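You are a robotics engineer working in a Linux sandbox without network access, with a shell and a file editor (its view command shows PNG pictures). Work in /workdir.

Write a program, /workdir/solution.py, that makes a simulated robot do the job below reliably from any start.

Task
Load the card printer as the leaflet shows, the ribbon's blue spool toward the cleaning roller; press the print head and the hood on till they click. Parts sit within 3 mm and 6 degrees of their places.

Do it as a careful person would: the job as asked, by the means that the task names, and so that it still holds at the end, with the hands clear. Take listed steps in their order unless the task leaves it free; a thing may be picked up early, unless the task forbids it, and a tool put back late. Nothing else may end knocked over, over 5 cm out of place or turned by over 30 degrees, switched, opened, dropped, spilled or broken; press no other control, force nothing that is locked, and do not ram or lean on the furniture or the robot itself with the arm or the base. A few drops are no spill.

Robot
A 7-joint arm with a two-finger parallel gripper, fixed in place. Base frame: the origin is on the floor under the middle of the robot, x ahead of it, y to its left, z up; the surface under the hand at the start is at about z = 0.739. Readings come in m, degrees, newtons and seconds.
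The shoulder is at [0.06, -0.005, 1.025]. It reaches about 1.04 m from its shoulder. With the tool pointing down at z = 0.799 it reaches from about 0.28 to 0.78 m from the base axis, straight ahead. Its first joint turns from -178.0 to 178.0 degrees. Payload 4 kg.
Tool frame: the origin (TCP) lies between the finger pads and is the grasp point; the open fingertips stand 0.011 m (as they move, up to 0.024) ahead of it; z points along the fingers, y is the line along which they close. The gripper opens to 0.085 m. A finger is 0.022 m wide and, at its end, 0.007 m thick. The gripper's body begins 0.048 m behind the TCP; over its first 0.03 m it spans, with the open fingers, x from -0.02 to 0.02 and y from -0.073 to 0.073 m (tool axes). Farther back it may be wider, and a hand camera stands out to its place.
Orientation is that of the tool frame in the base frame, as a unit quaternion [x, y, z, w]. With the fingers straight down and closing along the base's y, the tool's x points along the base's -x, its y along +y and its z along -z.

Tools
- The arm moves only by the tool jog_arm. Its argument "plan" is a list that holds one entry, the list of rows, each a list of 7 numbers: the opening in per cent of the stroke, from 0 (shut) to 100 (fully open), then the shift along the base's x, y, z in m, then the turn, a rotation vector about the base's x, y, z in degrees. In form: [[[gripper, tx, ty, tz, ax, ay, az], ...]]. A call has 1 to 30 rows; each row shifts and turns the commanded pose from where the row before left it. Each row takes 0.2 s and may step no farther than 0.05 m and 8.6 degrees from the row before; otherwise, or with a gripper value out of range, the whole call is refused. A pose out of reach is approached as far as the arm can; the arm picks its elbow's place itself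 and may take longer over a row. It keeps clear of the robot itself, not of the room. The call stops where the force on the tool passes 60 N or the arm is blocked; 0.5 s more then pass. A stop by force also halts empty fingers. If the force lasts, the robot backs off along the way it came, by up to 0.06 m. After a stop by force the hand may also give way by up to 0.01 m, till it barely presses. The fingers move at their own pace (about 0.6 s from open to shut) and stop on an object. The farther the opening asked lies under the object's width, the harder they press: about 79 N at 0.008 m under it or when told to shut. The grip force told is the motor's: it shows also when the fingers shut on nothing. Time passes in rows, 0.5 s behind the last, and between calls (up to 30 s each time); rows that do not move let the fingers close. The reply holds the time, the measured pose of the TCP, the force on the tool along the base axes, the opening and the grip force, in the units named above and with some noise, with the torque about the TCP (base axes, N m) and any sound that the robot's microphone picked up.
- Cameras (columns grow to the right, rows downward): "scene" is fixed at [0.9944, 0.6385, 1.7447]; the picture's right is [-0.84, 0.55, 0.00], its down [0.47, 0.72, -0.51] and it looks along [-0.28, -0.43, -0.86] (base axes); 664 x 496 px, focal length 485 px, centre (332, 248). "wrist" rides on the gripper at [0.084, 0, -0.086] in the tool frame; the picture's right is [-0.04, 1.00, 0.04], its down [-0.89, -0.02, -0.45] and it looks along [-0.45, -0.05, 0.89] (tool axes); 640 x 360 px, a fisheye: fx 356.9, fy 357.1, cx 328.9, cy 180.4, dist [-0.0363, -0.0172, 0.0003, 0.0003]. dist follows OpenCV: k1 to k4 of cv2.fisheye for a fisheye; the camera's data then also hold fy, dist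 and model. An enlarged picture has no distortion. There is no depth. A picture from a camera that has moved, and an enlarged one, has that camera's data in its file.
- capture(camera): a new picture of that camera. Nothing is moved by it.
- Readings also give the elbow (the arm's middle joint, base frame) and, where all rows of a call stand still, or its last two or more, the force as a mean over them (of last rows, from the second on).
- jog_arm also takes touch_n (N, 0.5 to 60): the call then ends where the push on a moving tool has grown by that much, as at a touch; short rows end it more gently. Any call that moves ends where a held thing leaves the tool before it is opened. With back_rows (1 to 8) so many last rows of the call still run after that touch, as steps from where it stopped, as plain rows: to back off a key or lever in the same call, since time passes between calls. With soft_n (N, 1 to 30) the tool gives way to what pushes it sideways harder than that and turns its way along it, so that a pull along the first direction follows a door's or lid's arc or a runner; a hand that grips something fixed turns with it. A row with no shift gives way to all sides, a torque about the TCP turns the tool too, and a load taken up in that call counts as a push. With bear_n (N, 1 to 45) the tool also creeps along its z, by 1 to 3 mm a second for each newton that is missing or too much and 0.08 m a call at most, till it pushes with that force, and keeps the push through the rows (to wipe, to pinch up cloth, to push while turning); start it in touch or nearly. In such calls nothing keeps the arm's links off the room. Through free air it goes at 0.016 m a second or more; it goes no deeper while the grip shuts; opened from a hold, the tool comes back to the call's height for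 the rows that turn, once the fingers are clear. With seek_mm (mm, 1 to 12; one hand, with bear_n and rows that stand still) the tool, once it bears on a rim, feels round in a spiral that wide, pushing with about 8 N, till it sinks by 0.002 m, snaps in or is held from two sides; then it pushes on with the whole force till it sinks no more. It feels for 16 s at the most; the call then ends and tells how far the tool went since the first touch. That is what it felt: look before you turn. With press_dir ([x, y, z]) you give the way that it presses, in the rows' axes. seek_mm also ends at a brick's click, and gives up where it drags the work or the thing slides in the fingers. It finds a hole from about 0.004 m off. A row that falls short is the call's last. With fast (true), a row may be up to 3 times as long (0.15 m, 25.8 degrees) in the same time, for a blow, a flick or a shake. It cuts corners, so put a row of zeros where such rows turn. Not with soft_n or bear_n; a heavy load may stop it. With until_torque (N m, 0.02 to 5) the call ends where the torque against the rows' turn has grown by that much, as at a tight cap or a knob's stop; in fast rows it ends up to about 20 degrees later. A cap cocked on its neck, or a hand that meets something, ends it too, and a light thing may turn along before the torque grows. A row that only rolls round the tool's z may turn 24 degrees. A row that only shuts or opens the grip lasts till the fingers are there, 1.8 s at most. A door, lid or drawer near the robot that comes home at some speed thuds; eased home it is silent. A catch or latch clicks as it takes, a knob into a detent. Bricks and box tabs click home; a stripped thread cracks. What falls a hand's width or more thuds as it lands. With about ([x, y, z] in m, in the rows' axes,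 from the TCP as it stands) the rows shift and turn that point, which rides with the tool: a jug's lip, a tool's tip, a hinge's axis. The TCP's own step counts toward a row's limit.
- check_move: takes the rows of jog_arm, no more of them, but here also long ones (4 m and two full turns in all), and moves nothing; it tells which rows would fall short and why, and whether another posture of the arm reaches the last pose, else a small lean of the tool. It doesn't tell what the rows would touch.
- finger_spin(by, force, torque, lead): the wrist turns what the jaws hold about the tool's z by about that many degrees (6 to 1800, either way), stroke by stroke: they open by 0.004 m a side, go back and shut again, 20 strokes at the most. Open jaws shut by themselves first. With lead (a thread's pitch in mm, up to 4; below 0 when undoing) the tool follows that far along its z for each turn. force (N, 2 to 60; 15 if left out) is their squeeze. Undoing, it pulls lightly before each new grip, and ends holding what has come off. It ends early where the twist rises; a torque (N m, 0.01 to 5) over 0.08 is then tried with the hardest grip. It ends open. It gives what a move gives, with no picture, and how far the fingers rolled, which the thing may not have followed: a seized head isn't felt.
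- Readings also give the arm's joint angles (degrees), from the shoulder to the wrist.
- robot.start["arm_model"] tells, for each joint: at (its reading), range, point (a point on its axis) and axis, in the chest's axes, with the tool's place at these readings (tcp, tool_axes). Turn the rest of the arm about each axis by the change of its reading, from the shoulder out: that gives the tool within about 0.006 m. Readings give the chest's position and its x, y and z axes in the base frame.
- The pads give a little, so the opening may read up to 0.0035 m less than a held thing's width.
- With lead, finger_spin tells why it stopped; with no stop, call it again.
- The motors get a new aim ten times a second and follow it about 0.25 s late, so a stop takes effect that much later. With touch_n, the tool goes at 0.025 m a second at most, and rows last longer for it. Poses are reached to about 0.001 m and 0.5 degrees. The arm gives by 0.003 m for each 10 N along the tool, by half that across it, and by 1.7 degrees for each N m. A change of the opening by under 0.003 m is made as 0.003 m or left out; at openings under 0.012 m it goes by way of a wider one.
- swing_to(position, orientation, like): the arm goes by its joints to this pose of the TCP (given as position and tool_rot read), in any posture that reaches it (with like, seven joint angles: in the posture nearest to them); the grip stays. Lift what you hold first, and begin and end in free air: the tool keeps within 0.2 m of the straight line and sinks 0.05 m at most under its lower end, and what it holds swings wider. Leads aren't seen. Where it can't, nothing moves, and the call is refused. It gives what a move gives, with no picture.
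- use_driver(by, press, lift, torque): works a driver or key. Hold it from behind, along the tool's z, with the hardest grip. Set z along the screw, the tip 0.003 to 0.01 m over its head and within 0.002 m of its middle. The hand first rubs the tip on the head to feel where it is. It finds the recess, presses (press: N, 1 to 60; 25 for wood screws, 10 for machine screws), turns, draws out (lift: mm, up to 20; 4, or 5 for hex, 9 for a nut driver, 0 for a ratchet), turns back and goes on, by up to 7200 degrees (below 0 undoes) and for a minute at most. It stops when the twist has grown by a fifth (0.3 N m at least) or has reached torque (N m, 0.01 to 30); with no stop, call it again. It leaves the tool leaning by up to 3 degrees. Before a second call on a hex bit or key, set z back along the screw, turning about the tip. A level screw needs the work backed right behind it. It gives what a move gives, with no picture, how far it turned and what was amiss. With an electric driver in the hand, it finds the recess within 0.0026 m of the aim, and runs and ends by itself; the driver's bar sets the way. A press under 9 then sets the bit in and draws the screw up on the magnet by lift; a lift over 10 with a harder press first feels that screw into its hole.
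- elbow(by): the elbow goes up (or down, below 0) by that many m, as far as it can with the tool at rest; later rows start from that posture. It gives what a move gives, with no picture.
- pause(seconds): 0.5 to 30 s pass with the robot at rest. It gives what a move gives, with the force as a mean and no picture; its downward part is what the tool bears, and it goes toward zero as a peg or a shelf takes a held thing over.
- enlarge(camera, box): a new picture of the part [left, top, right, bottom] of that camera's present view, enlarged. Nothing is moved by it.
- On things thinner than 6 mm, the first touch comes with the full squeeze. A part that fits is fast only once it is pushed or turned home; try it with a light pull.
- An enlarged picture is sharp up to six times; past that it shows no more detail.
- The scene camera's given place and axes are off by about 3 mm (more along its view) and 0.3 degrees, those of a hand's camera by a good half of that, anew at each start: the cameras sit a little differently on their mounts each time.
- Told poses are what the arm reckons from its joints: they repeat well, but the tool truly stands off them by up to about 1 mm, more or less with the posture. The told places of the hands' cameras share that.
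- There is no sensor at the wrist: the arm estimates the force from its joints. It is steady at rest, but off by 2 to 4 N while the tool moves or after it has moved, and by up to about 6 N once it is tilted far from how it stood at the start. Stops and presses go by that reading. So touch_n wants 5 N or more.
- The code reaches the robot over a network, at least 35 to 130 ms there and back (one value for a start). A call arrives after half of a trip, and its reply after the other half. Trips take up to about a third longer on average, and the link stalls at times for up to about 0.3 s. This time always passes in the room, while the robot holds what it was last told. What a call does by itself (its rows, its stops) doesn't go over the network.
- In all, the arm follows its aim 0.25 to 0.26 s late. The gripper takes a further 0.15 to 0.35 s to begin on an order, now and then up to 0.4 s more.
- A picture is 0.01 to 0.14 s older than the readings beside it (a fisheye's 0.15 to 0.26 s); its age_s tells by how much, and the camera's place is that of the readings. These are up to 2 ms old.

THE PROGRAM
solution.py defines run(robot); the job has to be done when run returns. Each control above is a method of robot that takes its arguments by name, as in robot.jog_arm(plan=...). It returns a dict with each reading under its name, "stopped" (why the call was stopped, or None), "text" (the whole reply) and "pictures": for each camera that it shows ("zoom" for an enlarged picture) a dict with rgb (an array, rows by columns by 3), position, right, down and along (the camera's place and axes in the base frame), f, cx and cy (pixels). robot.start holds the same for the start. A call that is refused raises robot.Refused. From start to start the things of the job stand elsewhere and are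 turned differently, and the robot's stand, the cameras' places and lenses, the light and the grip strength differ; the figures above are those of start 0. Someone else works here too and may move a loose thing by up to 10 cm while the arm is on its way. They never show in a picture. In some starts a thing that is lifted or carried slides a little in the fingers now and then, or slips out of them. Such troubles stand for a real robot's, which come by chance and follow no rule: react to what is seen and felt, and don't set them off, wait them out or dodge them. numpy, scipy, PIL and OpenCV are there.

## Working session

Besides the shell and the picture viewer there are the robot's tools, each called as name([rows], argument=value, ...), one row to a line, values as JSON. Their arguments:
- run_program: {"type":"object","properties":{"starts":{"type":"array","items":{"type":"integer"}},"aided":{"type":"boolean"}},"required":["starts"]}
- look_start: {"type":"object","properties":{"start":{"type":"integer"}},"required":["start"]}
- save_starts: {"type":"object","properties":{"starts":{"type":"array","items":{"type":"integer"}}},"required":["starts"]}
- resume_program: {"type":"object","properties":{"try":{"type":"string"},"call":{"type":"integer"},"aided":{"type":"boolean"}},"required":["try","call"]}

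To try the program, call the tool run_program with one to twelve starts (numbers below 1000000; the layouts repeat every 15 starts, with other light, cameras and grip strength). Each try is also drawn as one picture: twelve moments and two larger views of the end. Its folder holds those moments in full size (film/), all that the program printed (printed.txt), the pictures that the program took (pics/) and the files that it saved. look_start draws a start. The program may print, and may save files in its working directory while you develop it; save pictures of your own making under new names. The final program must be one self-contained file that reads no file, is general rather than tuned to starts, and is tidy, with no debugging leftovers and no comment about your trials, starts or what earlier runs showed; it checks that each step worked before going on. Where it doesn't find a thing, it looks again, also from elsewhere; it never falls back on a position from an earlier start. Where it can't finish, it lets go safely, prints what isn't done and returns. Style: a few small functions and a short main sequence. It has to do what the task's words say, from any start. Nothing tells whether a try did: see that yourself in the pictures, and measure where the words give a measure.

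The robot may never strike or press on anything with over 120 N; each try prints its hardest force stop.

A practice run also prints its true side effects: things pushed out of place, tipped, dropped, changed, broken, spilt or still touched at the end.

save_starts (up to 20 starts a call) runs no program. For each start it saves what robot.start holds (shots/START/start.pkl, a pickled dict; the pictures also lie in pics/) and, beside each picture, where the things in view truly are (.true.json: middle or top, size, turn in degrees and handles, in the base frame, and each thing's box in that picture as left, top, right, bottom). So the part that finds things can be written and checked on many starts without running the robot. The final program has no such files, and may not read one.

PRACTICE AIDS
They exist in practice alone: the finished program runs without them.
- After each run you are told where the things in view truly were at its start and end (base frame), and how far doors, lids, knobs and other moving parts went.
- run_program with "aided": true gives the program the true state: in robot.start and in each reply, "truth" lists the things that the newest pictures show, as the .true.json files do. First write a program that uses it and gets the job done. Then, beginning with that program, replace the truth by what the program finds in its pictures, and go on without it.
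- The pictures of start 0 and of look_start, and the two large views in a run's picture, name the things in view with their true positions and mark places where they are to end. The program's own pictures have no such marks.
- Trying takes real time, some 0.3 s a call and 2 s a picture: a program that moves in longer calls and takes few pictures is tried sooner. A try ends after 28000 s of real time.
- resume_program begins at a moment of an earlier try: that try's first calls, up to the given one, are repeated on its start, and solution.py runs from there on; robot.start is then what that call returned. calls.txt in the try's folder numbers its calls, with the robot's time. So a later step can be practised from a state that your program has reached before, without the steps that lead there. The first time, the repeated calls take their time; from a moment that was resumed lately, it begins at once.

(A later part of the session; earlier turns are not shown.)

```bash
cd /workdir; ls -R runs/003_start1; head -c 3000 runs/003_start1/printed.txt; cat > mont.py <<'E'
import sys,cv2,numpy as np
def mont(files,out,cols=2,scale=1.0,gain=True):
    ims=[]
    for f in files:
        im=cv2.imread(f) if isinstance(f,str) else f
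        if gain:
            p=np.percentile(im,99.5); im=np.clip((im/p)**0.75*255,0,255).astype(np.uint8)
        if scale!=1: im=cv2.resize(im,None,fx=scale,fy=scale,interpolation=cv2.INTER_CUBIC if scale>1 else cv2.INTER_AREA)
        if isinstance(f,str): cv2.putText(im,f[-32:],(4,14),0,0.45,(0,255,255),1)
        ims.append(im)
    h=max(i.shape[0] for i in ims); w=max(i.shape[1] for i in ims)
    rows=(len(ims)+cols-1)//cols
    M=np.zeros((rows*h,cols*w,3),np.uint8)
    for k,i in enumerate(ims): M[k//cols*h:k//cols*h+i.shape[0],k%cols*w:k%cols*w+i.shape[1]]=i
    cv2.imwrite(out,M)
if __name__=='__main__':
    mont(sys.argv[4:],sys.argv[1],int(sys.argv[2]),float(sys.argv[3]))
E
P=runs/003_start1/pics; python3 mont.py /tmp/a.png 2 1.3 $P/00[2-5]_zoom.png; python3 mont.py /tmp/b.png 2 1.3 $P/00[1678]_zoom.png;  python3 mont.py /tmp/c.png 3 1 $P/009_zoom.png $P/01*_zoom.png
```

```text
runs/003_start1:
calls.txt
film
film.png
pics
printed.txt
solution.py

runs/003_start1/film:
00_0s.png
01_0s.png
02_0s.png
03_0s.png
04_0s.png
05_0s.png
06_1s.png
07_1s.png
08_1s.png
09_1s.png
10_1s.png
11_1s.png

runs/003_start1/pics:
000_scene.json
000_scene.png
000_wrist.json
000_wrist.png
001_zoom.json
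001_zoom.png
002_zoom.json
002_zoom.png
003_zoom.json
003_zoom.png
004_zoom.json
004_zoom.png
005_zoom.json
005_zoom.png
006_zoom.json
006_zoom.png
007_zoom.json
007_zoom.png
008_zoom.json
008_zoom.png
009_zoom.json
009_zoom.png
010_zoom.json
010_zoom.png
011_zoom.json
011_zoom.png
012_zoom.json
012_zoom.png
013_zoom.json
013_zoom.png
014_zoom.json
014_zoom.png
015_zoom.json
015_zoom.png
016_zoom.json
016_zoom.png
[{'name': 'cleaning roller', 'centre': [0.763, -0.152, 0.766], 'size': [0.022, 0.075, 0.047], 'yaw': -63.0, 'tilt': 0, 'foot_top_z': [0.742, 0.789]}, {'name': 'ribbon cassette', 'centre': [0.587, 0.497, 0.773], 'size': [0.116, 0.082, 0.062], 'yaw': -48.0, 'tilt': 0, 'foot_top_z': [0.742, 0.804]}, {'name': 'blank card stack', 'centre': [0.605, -0.142, 0.76], 'size': [0.08, 0.05, 0.036], 'yaw': 16.0, 'tilt': 0, 'foot_top_z': [0.742, 0.778]}, {'name': 'card weight', 'centre': [0.544, 0.103, 0.755], 'size': [0.079, 0.05, 0.026], 'yaw': 154.0, 'tilt': 0, 'foot_top_z': [0.742, 0.769]}, {'name': 'card catcher', 'centre': [0.831, 0.33, 0.759], 'size': [0.086, 0.056, 0.034], 'yaw': 108.0, 'tilt': 0, 'foot_top_z': [0.742, 0.776]}, {'name': 'print head', 'centre': [0.661, -0.357, 0.751], 'size': [0.017, 0.103, 0.051], 'yaw': 28.0, 'tilt': 88, 'foot_top_z': [0.741, 0.76]}, {'name': 'printer hood', 'centre': [0.5, 0.287, 0.77], 'size': [0.17, 0.123, 0.054], 'yaw': -113.0, 'tilt': 0, 'foot_top_z': [0.742, 0.797]}, {'name': 'card printer leaflet', 'centre': [0.366, -0.049, 0.866], 'size': [0.392, 0.18, 0.248], 'yaw': 91.0, 'tilt': 0, 'foot_top_z': [0.742, 0.99]}]
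2.36 times; it has an f, cx and cy of its own {'position': array([ 1.1481, -0.3806,  1.7145]), 'right': array([0.7776, 0.6288, 0.    ]), 'down': array([ 0.5016, -0.6204, -0.6029]), 'along': array([-0.3791,  0.4688, -0.7978]), 'f': 1137.5, 'cx': 750.1, 'cy': 325.9, 'age_s': 0.04, 'rgb': (496, 664, 3)}
5.51 times; it has an f, cx and cy of its own {'position': array([ 1.1481, -0.3806,  1.7145]), 'right': array([0.7776, 0.6288, 0.    ]), 'down': array([ 0.5016, -0.6204, -0.6029]), 'along': array([-0.3791,  0.4688, -0.7978]), 'f': 2654.1, 'cx': 1583.0, 'cy': 429.9, 'age_s': 0.024, 'rgb': (496, 664, 3)}
5.51 times; it has an f, cx and cy of its own {'position': array([ 1.1481, -0.3806,  1.7145]), 'right': array([0.7776, 0.6288, 0.    ]), 'down': array([ 0.5016, -0.6204, -0.6029]), 'along': array([-0.3791,  0.4688, -0.7978]), 'f': 2654.1, 'cx': 1197.2, 'cy': 733.0, 'age_s': 0.041, 'rgb': (496, 664, 3)}
5.51 times; it has an f, cx and cy of its own {'position': array([ 1.1481, -0.3806,  1.7145]), 'right': array([0.7776, 0.6288, 0.    ]), 'down': array([ 0.5016, -0.6204, -0.6029]), 'along': array([-0.3791,  0.4688, -0.7978]), 'f': 2654.1, 'cx': 1362.6, 'cy': 99.2, 'age_s': 0.034, 'rgb': (496, 664, 3)}
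5.51 times; it has an f, cx and cy of its own {'position': array([ 1.1481, -0.3806,  1.7145]), 'right': array([0.7776, 0.6288, 0.    ]), 'down': array([ 0.5016, -0.6204, -0.6029]), 'along': array([-0.3791,  0.4688, -0.7978]), 'f': 2654.1, 'cx': 976.8, 'cy': 429.9, 'age_s': 0.018, 'rgb': (496, 664, 3)}
3.42 times; it has an f, cx and cy of its own {'position': array([ 1.1481, -0.3806,  1.7145]), 'right': array([0.7776, 0.6288, 0.    ]), 'down': array([ 0.5016, -0.6204, -0.6029]), 'along': array([-0.3791,  0.4688, -0.7978]), 'f': 1647.4, 'cx': 373.0, 'cy': 181.3, 'age_s': 0.035, 'rgb': (496, 664, 3)}
5.51 times; it
```

View /tmp/a.png

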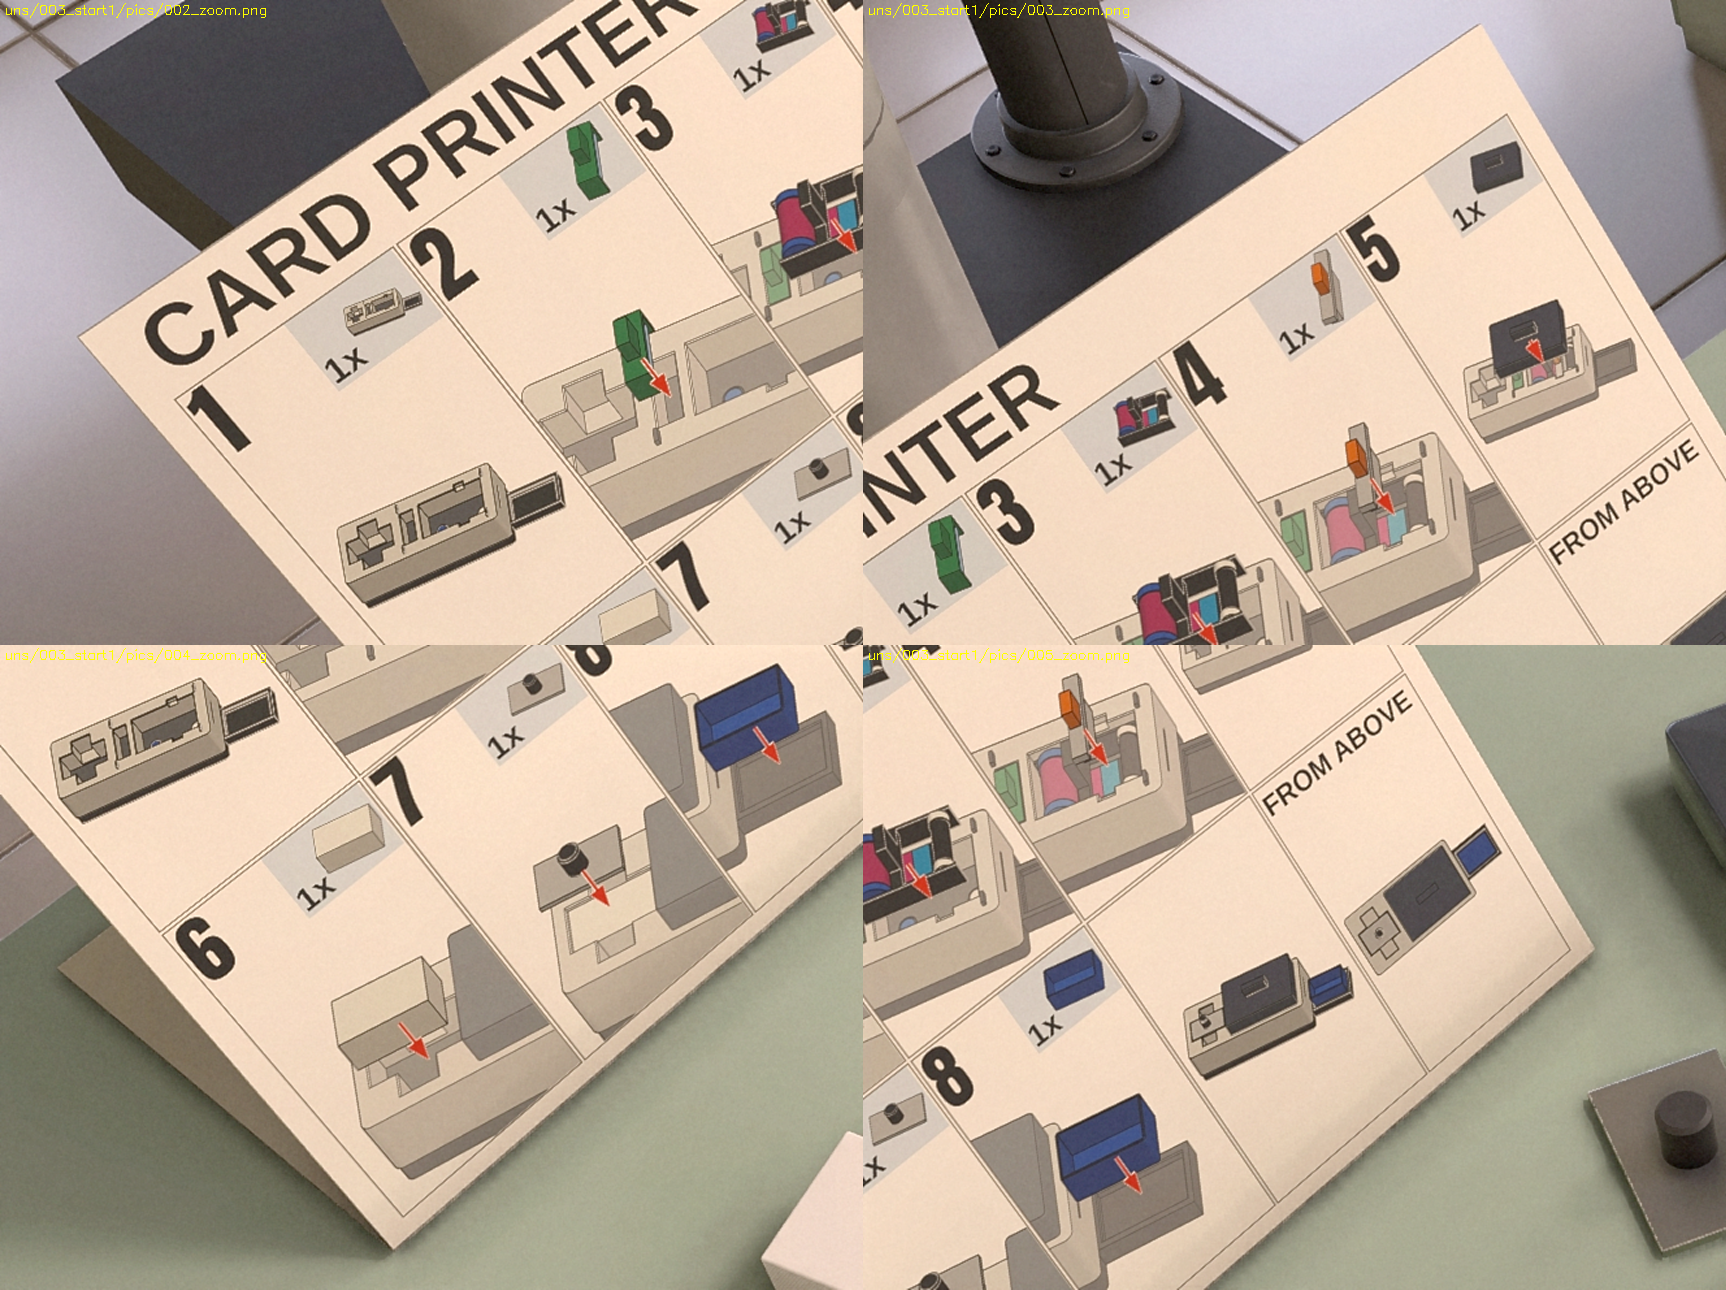

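View /tmp/b.png

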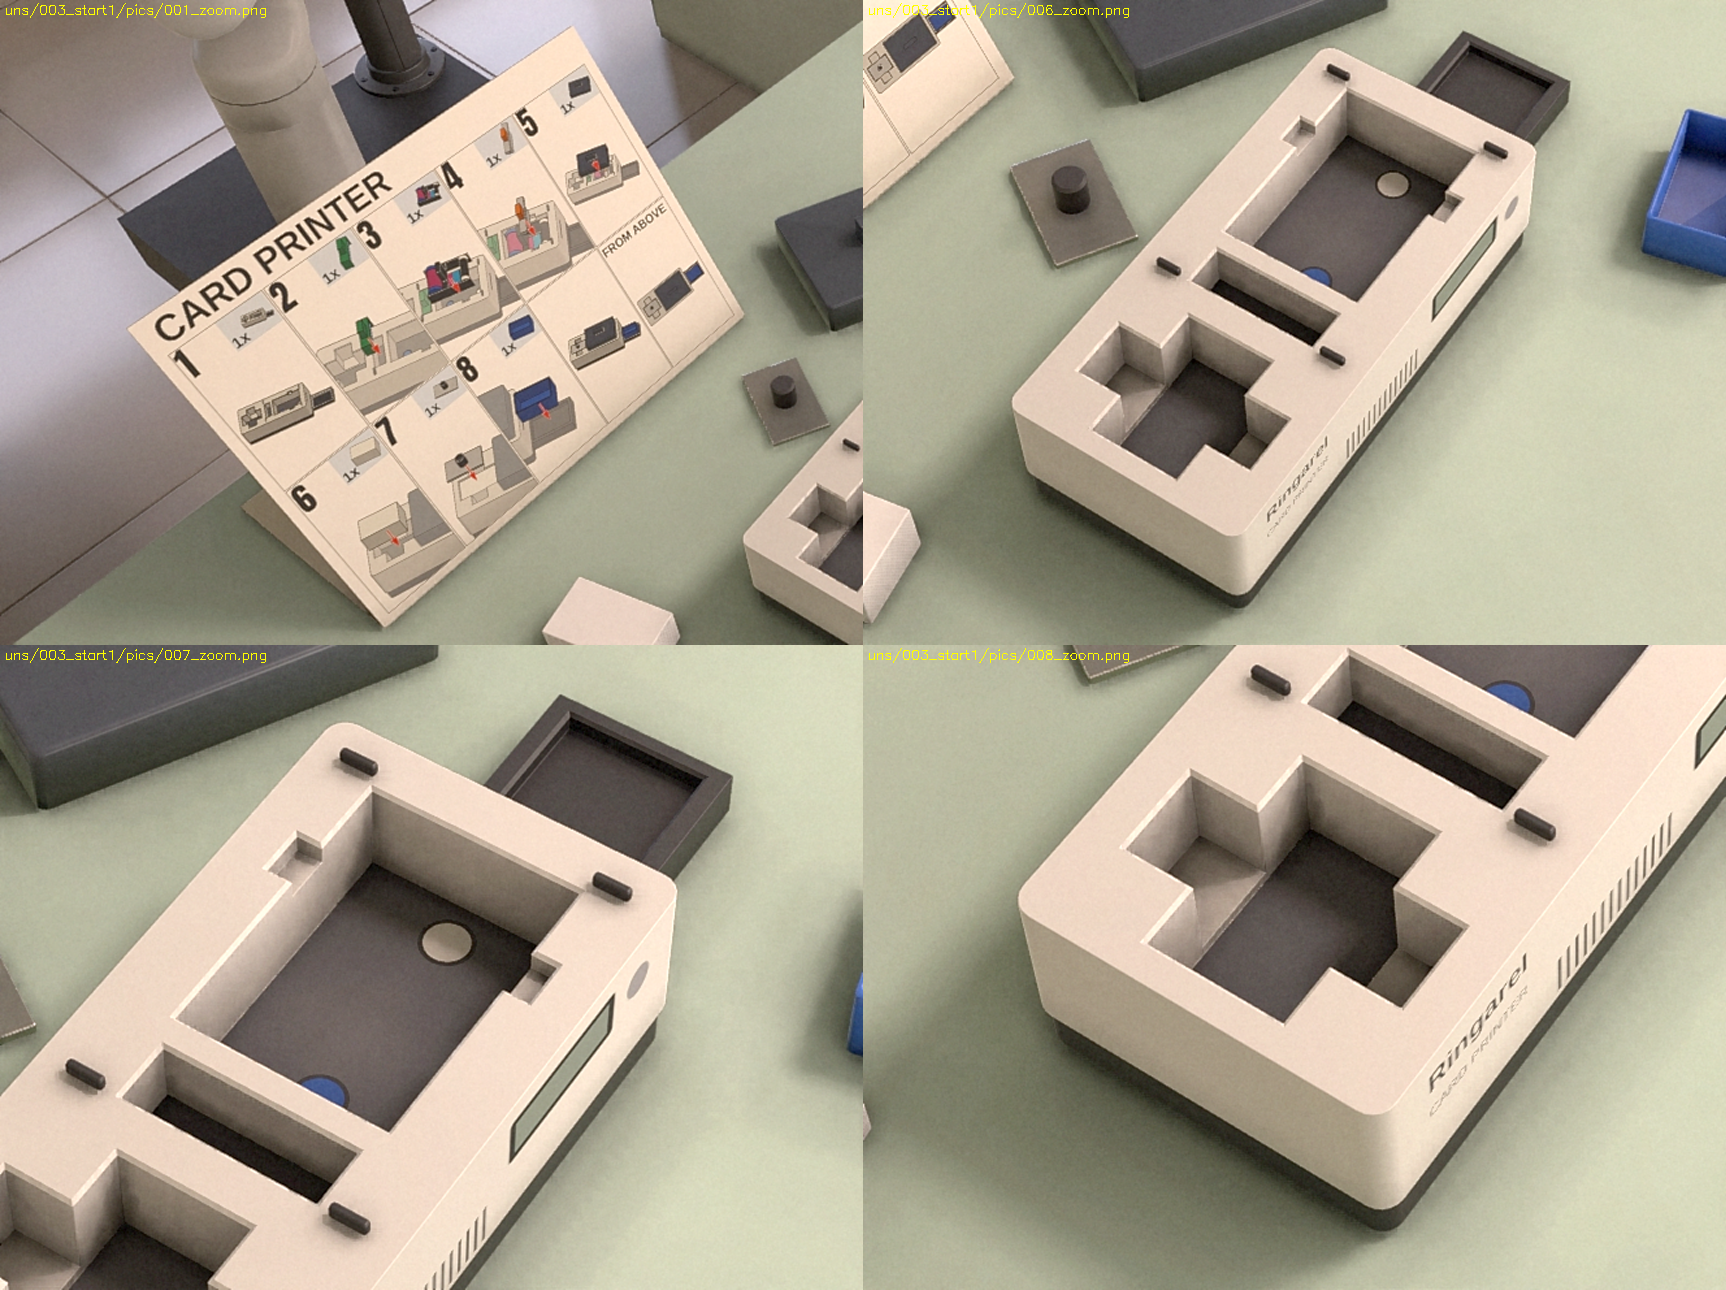

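View /tmp/c.png

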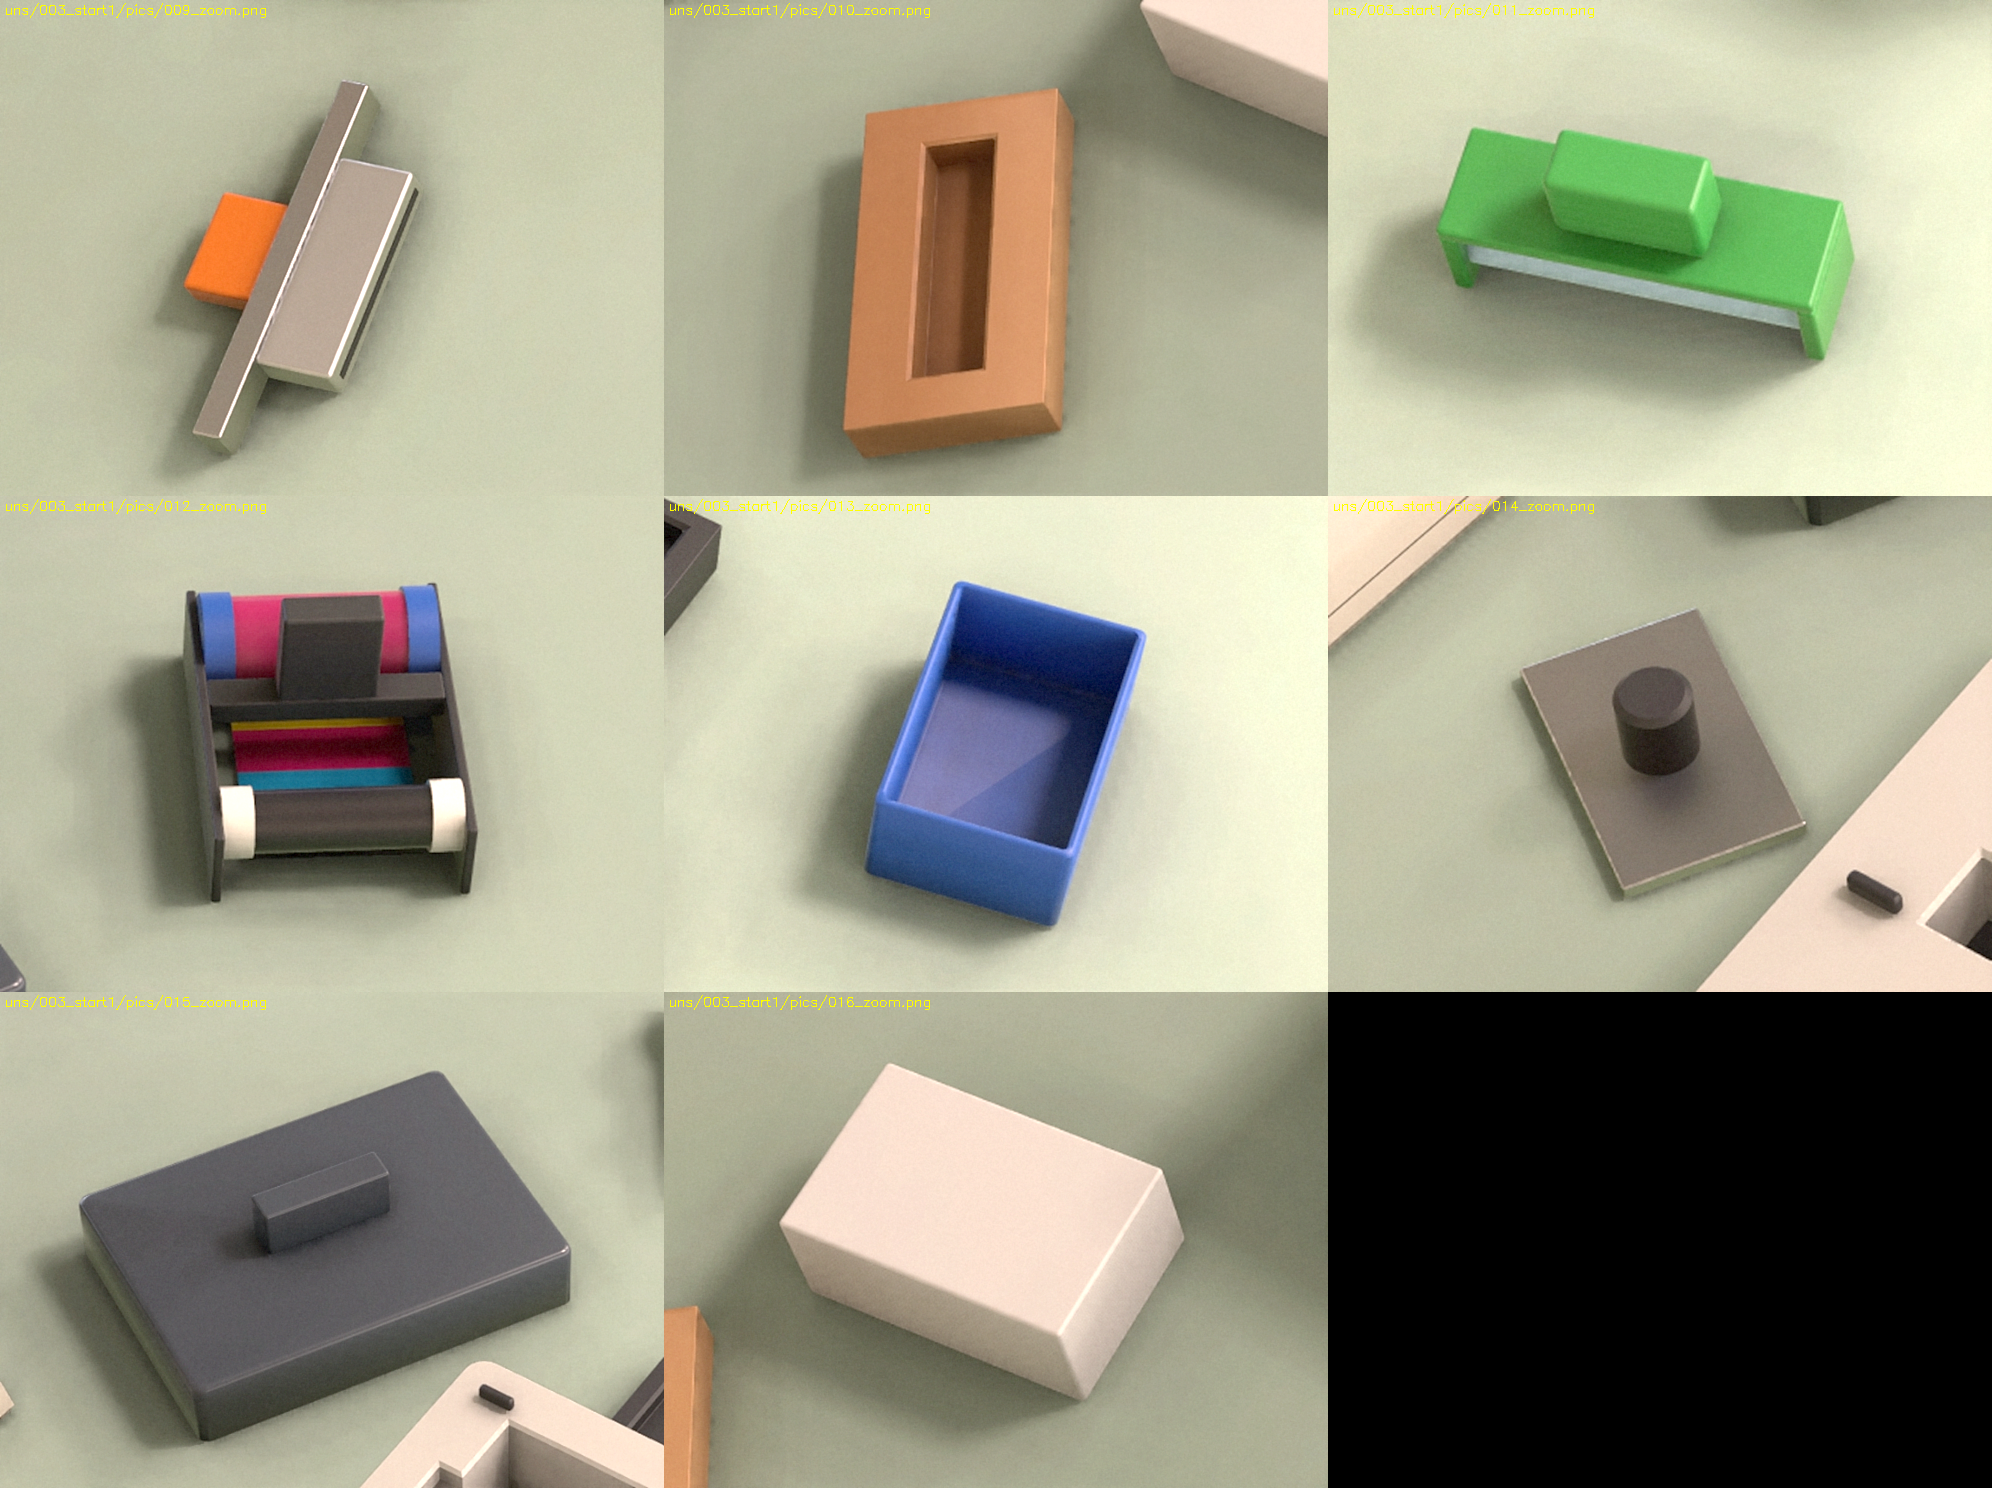

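```bash
cd /workdir; python3 - <<'E'
from mont import mont
mont([f'shots/{s}/pics/000_scene.png' for s in range(2,11)],'/tmp/a.png',3,1,gain=False)
mont([f'shots/{s}/pics/000_scene.png' for s in range(11,20)],'/tmp/b.png',3,1,gain=False)
E
```

```text
(no output)
```

View /tmp/a.png

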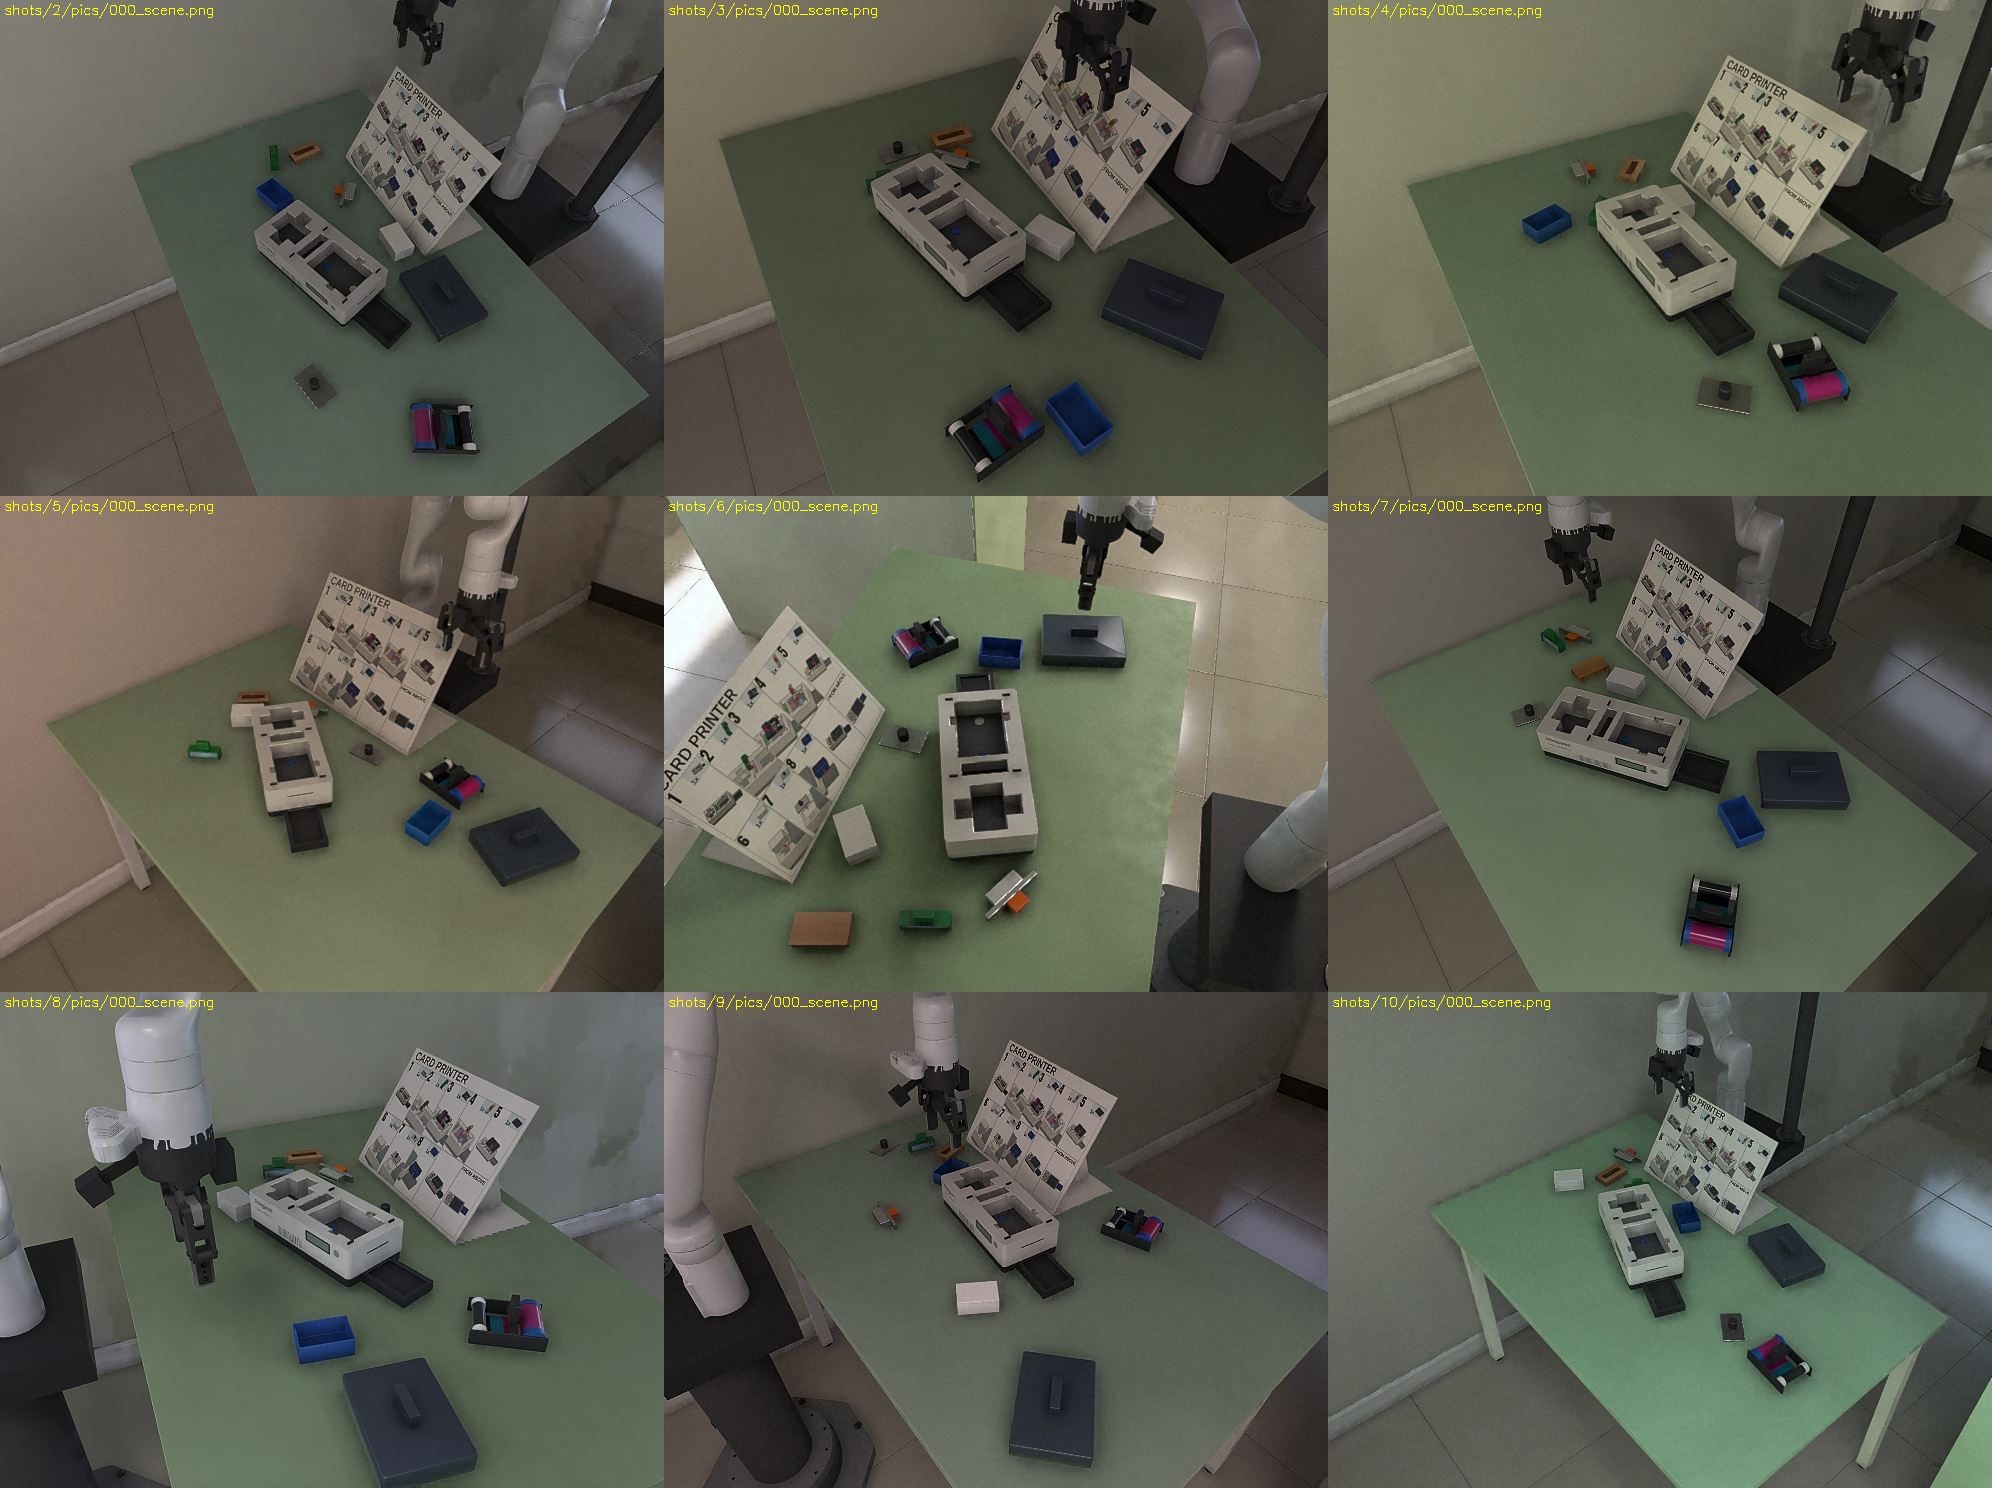

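View /tmp/b.png

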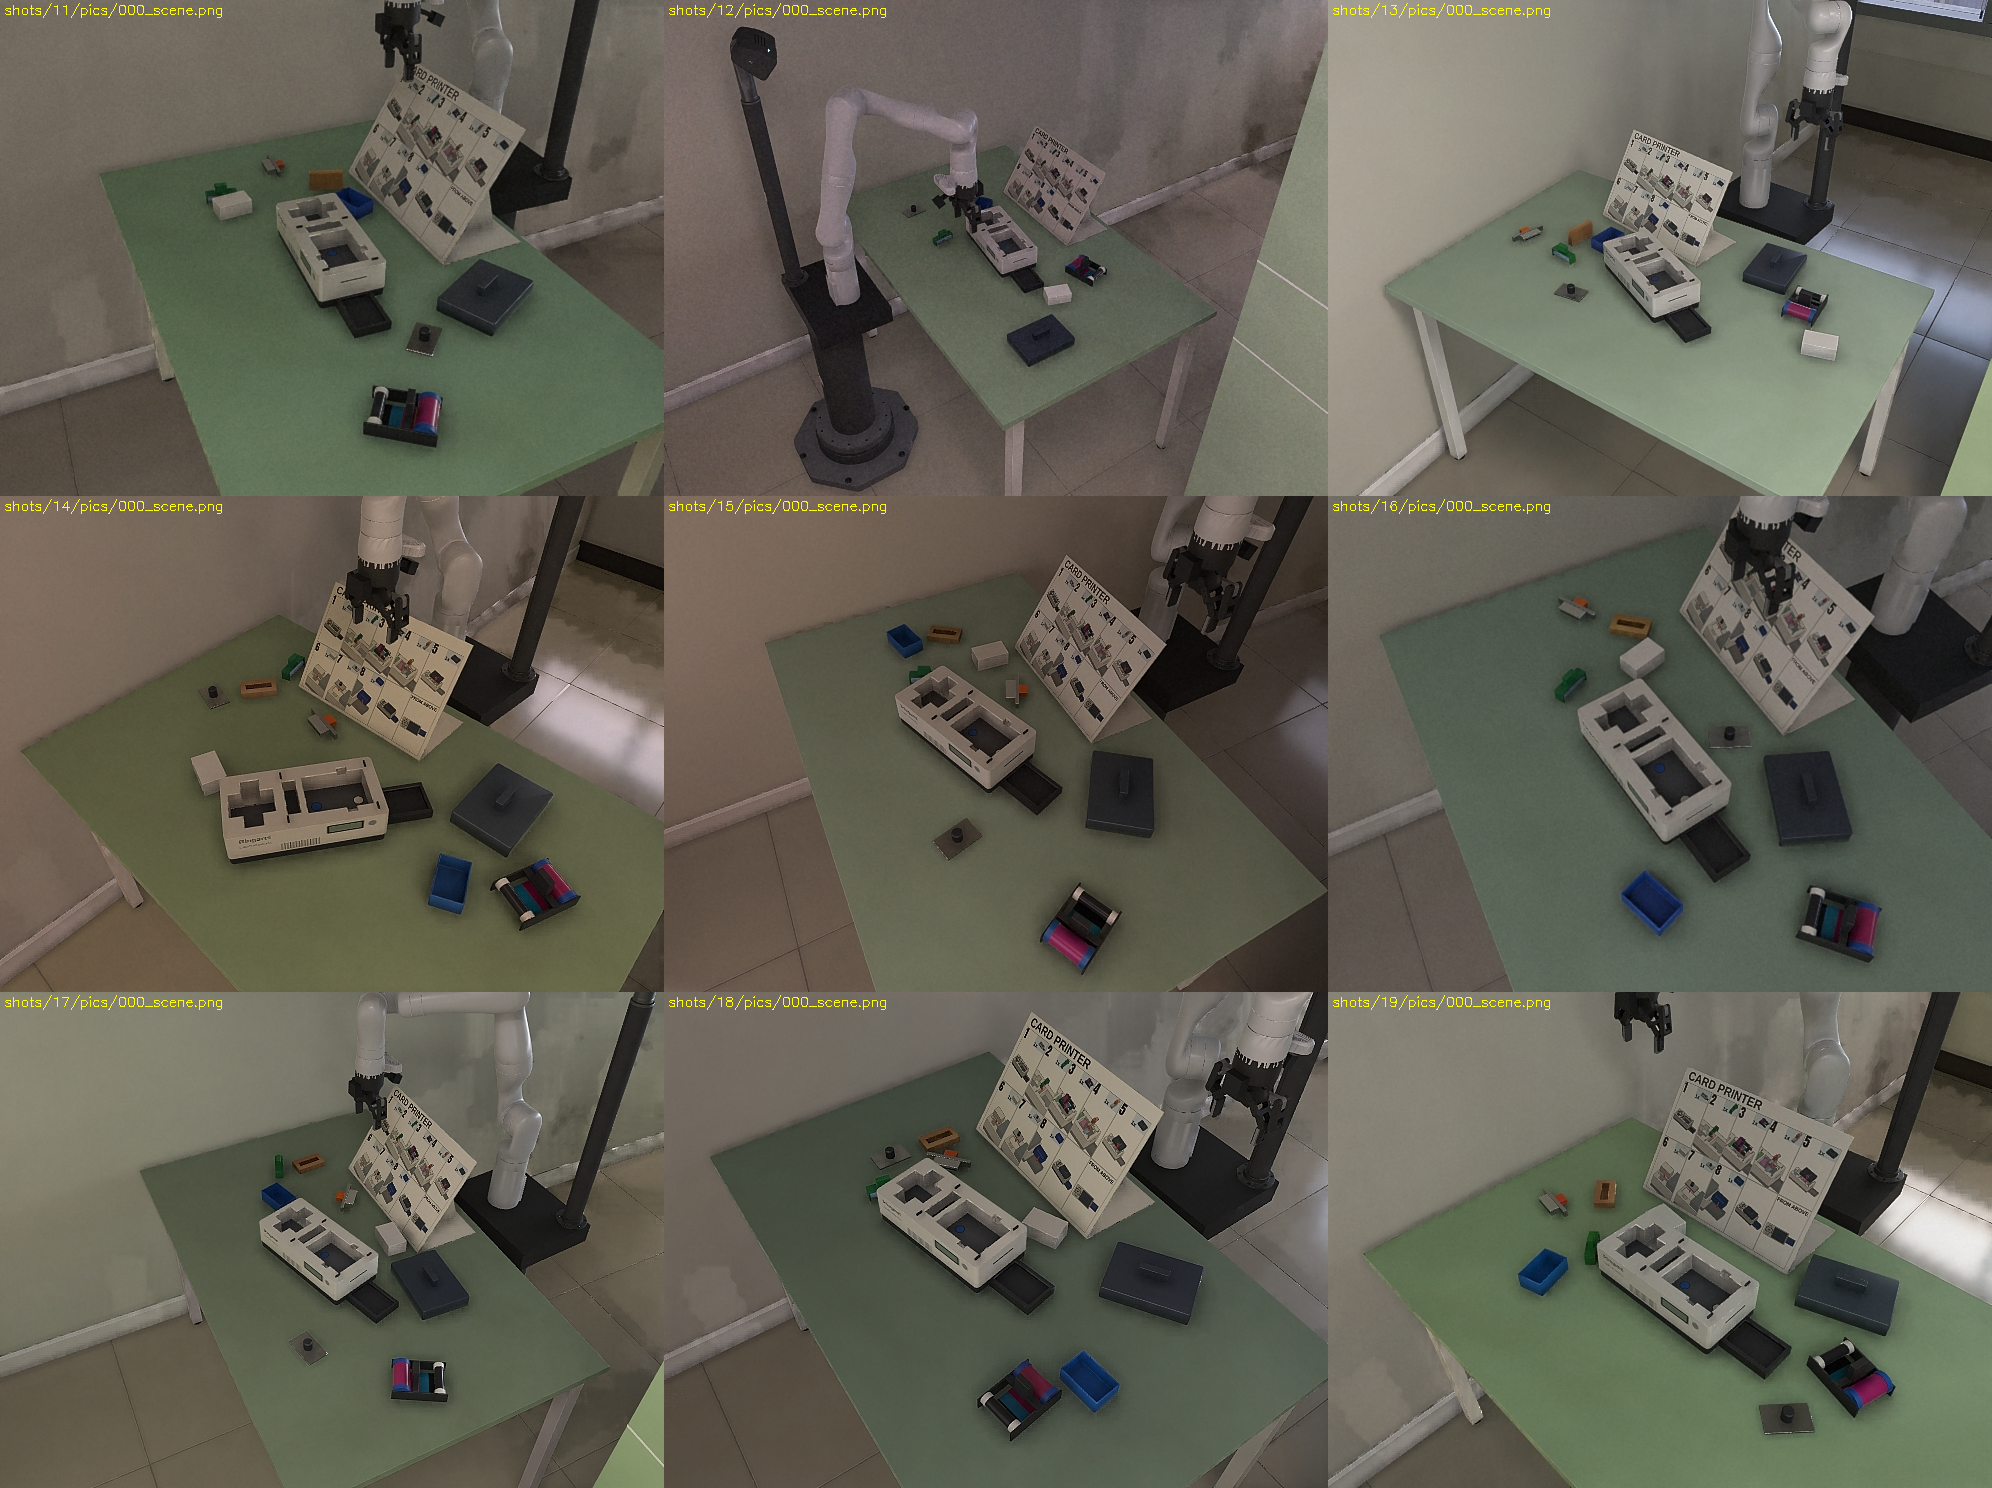

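save_starts(starts=[20,21,22,23,24,25,26,27,28,29,30,31,32,33,34,35,38,39,42,43])

```text
shots/20: start.pkl, pics/000_scene.true.json, pics/000_wrist.true.json
shots/21: start.pkl, pics/000_scene.true.json, pics/000_wrist.true.json
shots/22: start.pkl, pics/000_scene.true.json, pics/000_wrist.true.json
shots/23: start.pkl, pics/000_scene.true.json, pics/000_wrist.true.json
shots/24: start.pkl, pics/000_scene.true.json, pics/000_wrist.true.json
shots/25: start.pkl, pics/000_scene.true.json, pics/000_wrist.true.json
shots/26: start.pkl, pics/000_scene.true.json, pics/000_wrist.true.json
shots/27: start.pkl, pics/000_scene.true.json, pics/000_wrist.true.json
shots/28: start.pkl, pics/000_scene.true.json, pics/000_wrist.true.json
shots/29: start.pkl, pics/000_scene.true.json, pics/000_wrist.true.json
shots/30: start.pkl, pics/000_scene.true.json, pics/000_wrist.true.json
shots/31: start.pkl, pics/000_scene.true.json, pics/000_wrist.true.json
shots/32: start.pkl, pics/000_scene.true.json, pics/000_wrist.true.json
shots/33: start.pkl, pics/000_scene.true.json, pics/000_wrist.true.json
shots/34: start.pkl, pics/000_scene.true.json, pics/000_wrist.true.json
shots/35: start.pkl, pics/000_scene.true.json, pics/000_wrist.true.json
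shots/38: start.pkl, pics/000_scene.true.json, pics/000_wrist.true.json
shots/39: start.pkl, pics/000_scene.true.json, pics/000_wrist.true.json
shots/42: start.pkl, pics/000_scene.true.json, pics/000_wrist.true.json
shots/43: start.pkl, pics/000_scene.true.json, pics/000_wrist.true.json
```

```bash
cd /workdir; mkdir -p dev; cat > solution.py <<'E'
import numpy as np, pickle
from scipy.spatial.transform import Rotation as Rot
def pose(R,p):
    T=np.eye(4);T[:3,:3]=R;T[:3,3]=p;return T
def tool(r): return pose(Rot.from_quat(r['tool_rot']).as_matrix(),r['position'])
def cam(p): return pose(np.c_[p['right'],p['down'],p['along']],p['position'])
def run(robot):
    r=robot.start
    X=np.linalg.inv(tool(r))@cam(r['pictures']['wrist'])
    log=[]
    def look(target,az,el,dist,size,roll=0):
        d=np.array([np.cos(np.radians(az))*np.sin(np.radians(el)),np.sin(np.radians(az))*np.sin(np.radians(el)),np.cos(np.radians(el))])
        along=-d
        right=np.array([np.sin(np.radians(az)),-np.cos(np.radians(az)),0])
        R=np.c_[right,np.cross(along,right),along]@Rot.from_euler('z',roll,degrees=True).as_matrix()
        T=pose(R,np.array(target)+d*dist)@np.linalg.inv(X)
        a=np.degrees(np.arctan2(T[1,3],T[0,3]-.06))
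        try:
            r=robot.swing_to(position=T[:3,3].tolist(),orientation=Rot.from_matrix(T[:3,:3]).as_quat().tolist(),like=[a,30,0,80,0,60,0])
        except robot.Refused as e:
            print('refused',target,az,el,e); return
        r=robot.pause(seconds=0.5)
        h=min(179,357*size/dist/2); w=h*16/9
        z=robot.enlarge(camera='wrist',box=[int(max(0,329-w)),int(180-h),int(min(640,329+w)),int(180+h)])
        log.append(dict(target=target,r=r,pic=z['pictures']['zoom'],T=T))
    pr=[0.61,-0.09,0.82]
    ax=np.array([np.cos(np.radians(-70)),np.sin(np.radians(-70)),0])
    for az,el in ((0,2),(90,25),(-90,25),(160,30),(0,30)):
        look(pr,az,el,0.38,0.4)
    for off in (-0.15,-0.07,0.03,0.16):
        for az,el in ((20,2),(20,30),(-70,30),(110,25)):
            look((pr+ax*off).tolist(),az,el,0.3,0.17)
    for c,s in (([0.616,0.243,0.774],.11),([0.492,0.167,0.758],.13),([0.641,-0.368,0.767],.13),([0.468,-0.454,0.778],.22)):
        for az,el in ((0,2),(14,45),(-76,45),(130,40)):
            look(c,az,el,0.33,s)
    for c,s in (([0.82,-0.364,0.782],.16),([0.779,-0.099,0.763],.11)):
        for az,el,roll in ((180,10,180),(136,40,180),(-134,40,180),(-100,35,120)):
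            look(c,az,el,0.36,s,roll)
    print(log[-1]['r']['text'], log[-1]['r']['pictures'].keys(), {k:v for k,v in log[-1]['pic'].items() if k!='rgb'})
    pickle.dump((robot.start,log),open('log.pkl','wb'))
E
```

```text
(no output)
```

run_program(starts=[6])

```text
start 6: the program ran to its end; ended at 224 s after 111 calls; force stops 0; side effects: none; picture: runs/005_start6/film.png
truly, at the start (base frame, m): cleaning roller middle [0.616, 0.243, 0.774], turned -76.0 degrees; ribbon cassette middle [0.82, -0.364, 0.782], turned -134.0 degrees; blank card stack middle [0.783, 0.131, 0.768], turned -51.0 degrees; card weight middle [0.779, -0.099, 0.763], turned -1.0 degrees; card catcher middle [0.641, -0.368, 0.767], turned 8.0 degrees; print head middle [0.492, 0.167, 0.758], turned -33.0 degrees; printer hood middle [0.468, -0.454, 0.778], turned -169.0 degrees; card printer middle [0.61, -0.09, 0.797], turned -70.0 degrees
truly, at the end (base frame, m): cleaning roller middle [0.616, 0.243, 0.774], turned -76.0 degrees; ribbon cassette middle [0.82, -0.364, 0.782], turned -134.0 degrees; blank card stack middle [0.783, 0.131, 0.768], turned -51.0 degrees; card weight middle [0.779, -0.099, 0.763], turned -1.0 degrees; card catcher middle [0.641, -0.368, 0.767], turned 8.0 degrees; print head middle [0.492, 0.167, 0.758], turned -33.0 degrees; printer hood middle [0.468, -0.454, 0.778], turned -169.0 degrees; card printer middle [0.61, -0.09, 0.797], turned -70.0 degrees; card printer leaflet middle [0.942, 0.034, 0.874], turned -92.0 degrees
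refused [0.61, -0.09, 0.82] 0 30 it found no way there; nothing moved
refused [0.664723222932107, -0.24035081932574534, 0.82] 20 30 it found no way there; nothing moved
refused [0.664723222932107, -0.24035081932574534, 0.82] -70 30 it found no way there; nothing moved
refused [0.616, 0.243, 0.774] 14 45 it found no way there; nothing moved
refused [0.492, 0.167, 0.758] 14 45 it found no way there; nothing moved
refused [0.641, -0.368, 0.767] 14 45 it found no way there; nothing moved
refused [0.641, -0.368, 0.767] -76 45 it found no way there; nothing moved
refused [0.468, -0.454, 0.778] 14 45 it found no way there; nothing moved
refused [0.468, -0.454, 0.778] -76 45 it found no way there; nothing moved
refused [0.82, -0.364, 0.782] -134 40 it found no way there; nothing moved
refused [0.82, -0.364, 0.782] -100 35 it found no way there; nothing moved
refused [0.779, -0.099, 0.763] -100 35 it found no way there; nothing moved
t: 223.2
position: [0.6416, -0.2389, 0.9338]
tool_rot: [0.79, 0.347, 0.459, -0.21]
wrist_force: [-0.6, 0.1, -0.6]
mean force: [-0.57, 0.18, -0.59]
torque: [0.16, -0.43, -0.28]
finger_gap: 0.0853
gripper_force: 0.2
joint angles: [-73.9, 72.1, -66.3, 70.1, 0.0, 56.3, 87.8]
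elbow: [0.1621, -0.3849, 1.1598]
chest position: [0.0, 0.0, 1.0248]
chest axes: [[1.0, 0.0, 0.0], [0.0, 1.0, 0.0], [0.0, 0.0, 1.0]] dict_keys([]) {'position': array([ 0.6182, -0.2654,  1.0391]), 'right': array([ 0.7207, -0.6932, -0.0021]), 'down': array([-0.5316, -0.5507, -0.6435]), 'along': array([ 0.445 ,  0.4649, -0.7654]), 'f': 1114.8, 'cx': 287.7, 'cy': 349.5, 'age_s': 0.221}
```

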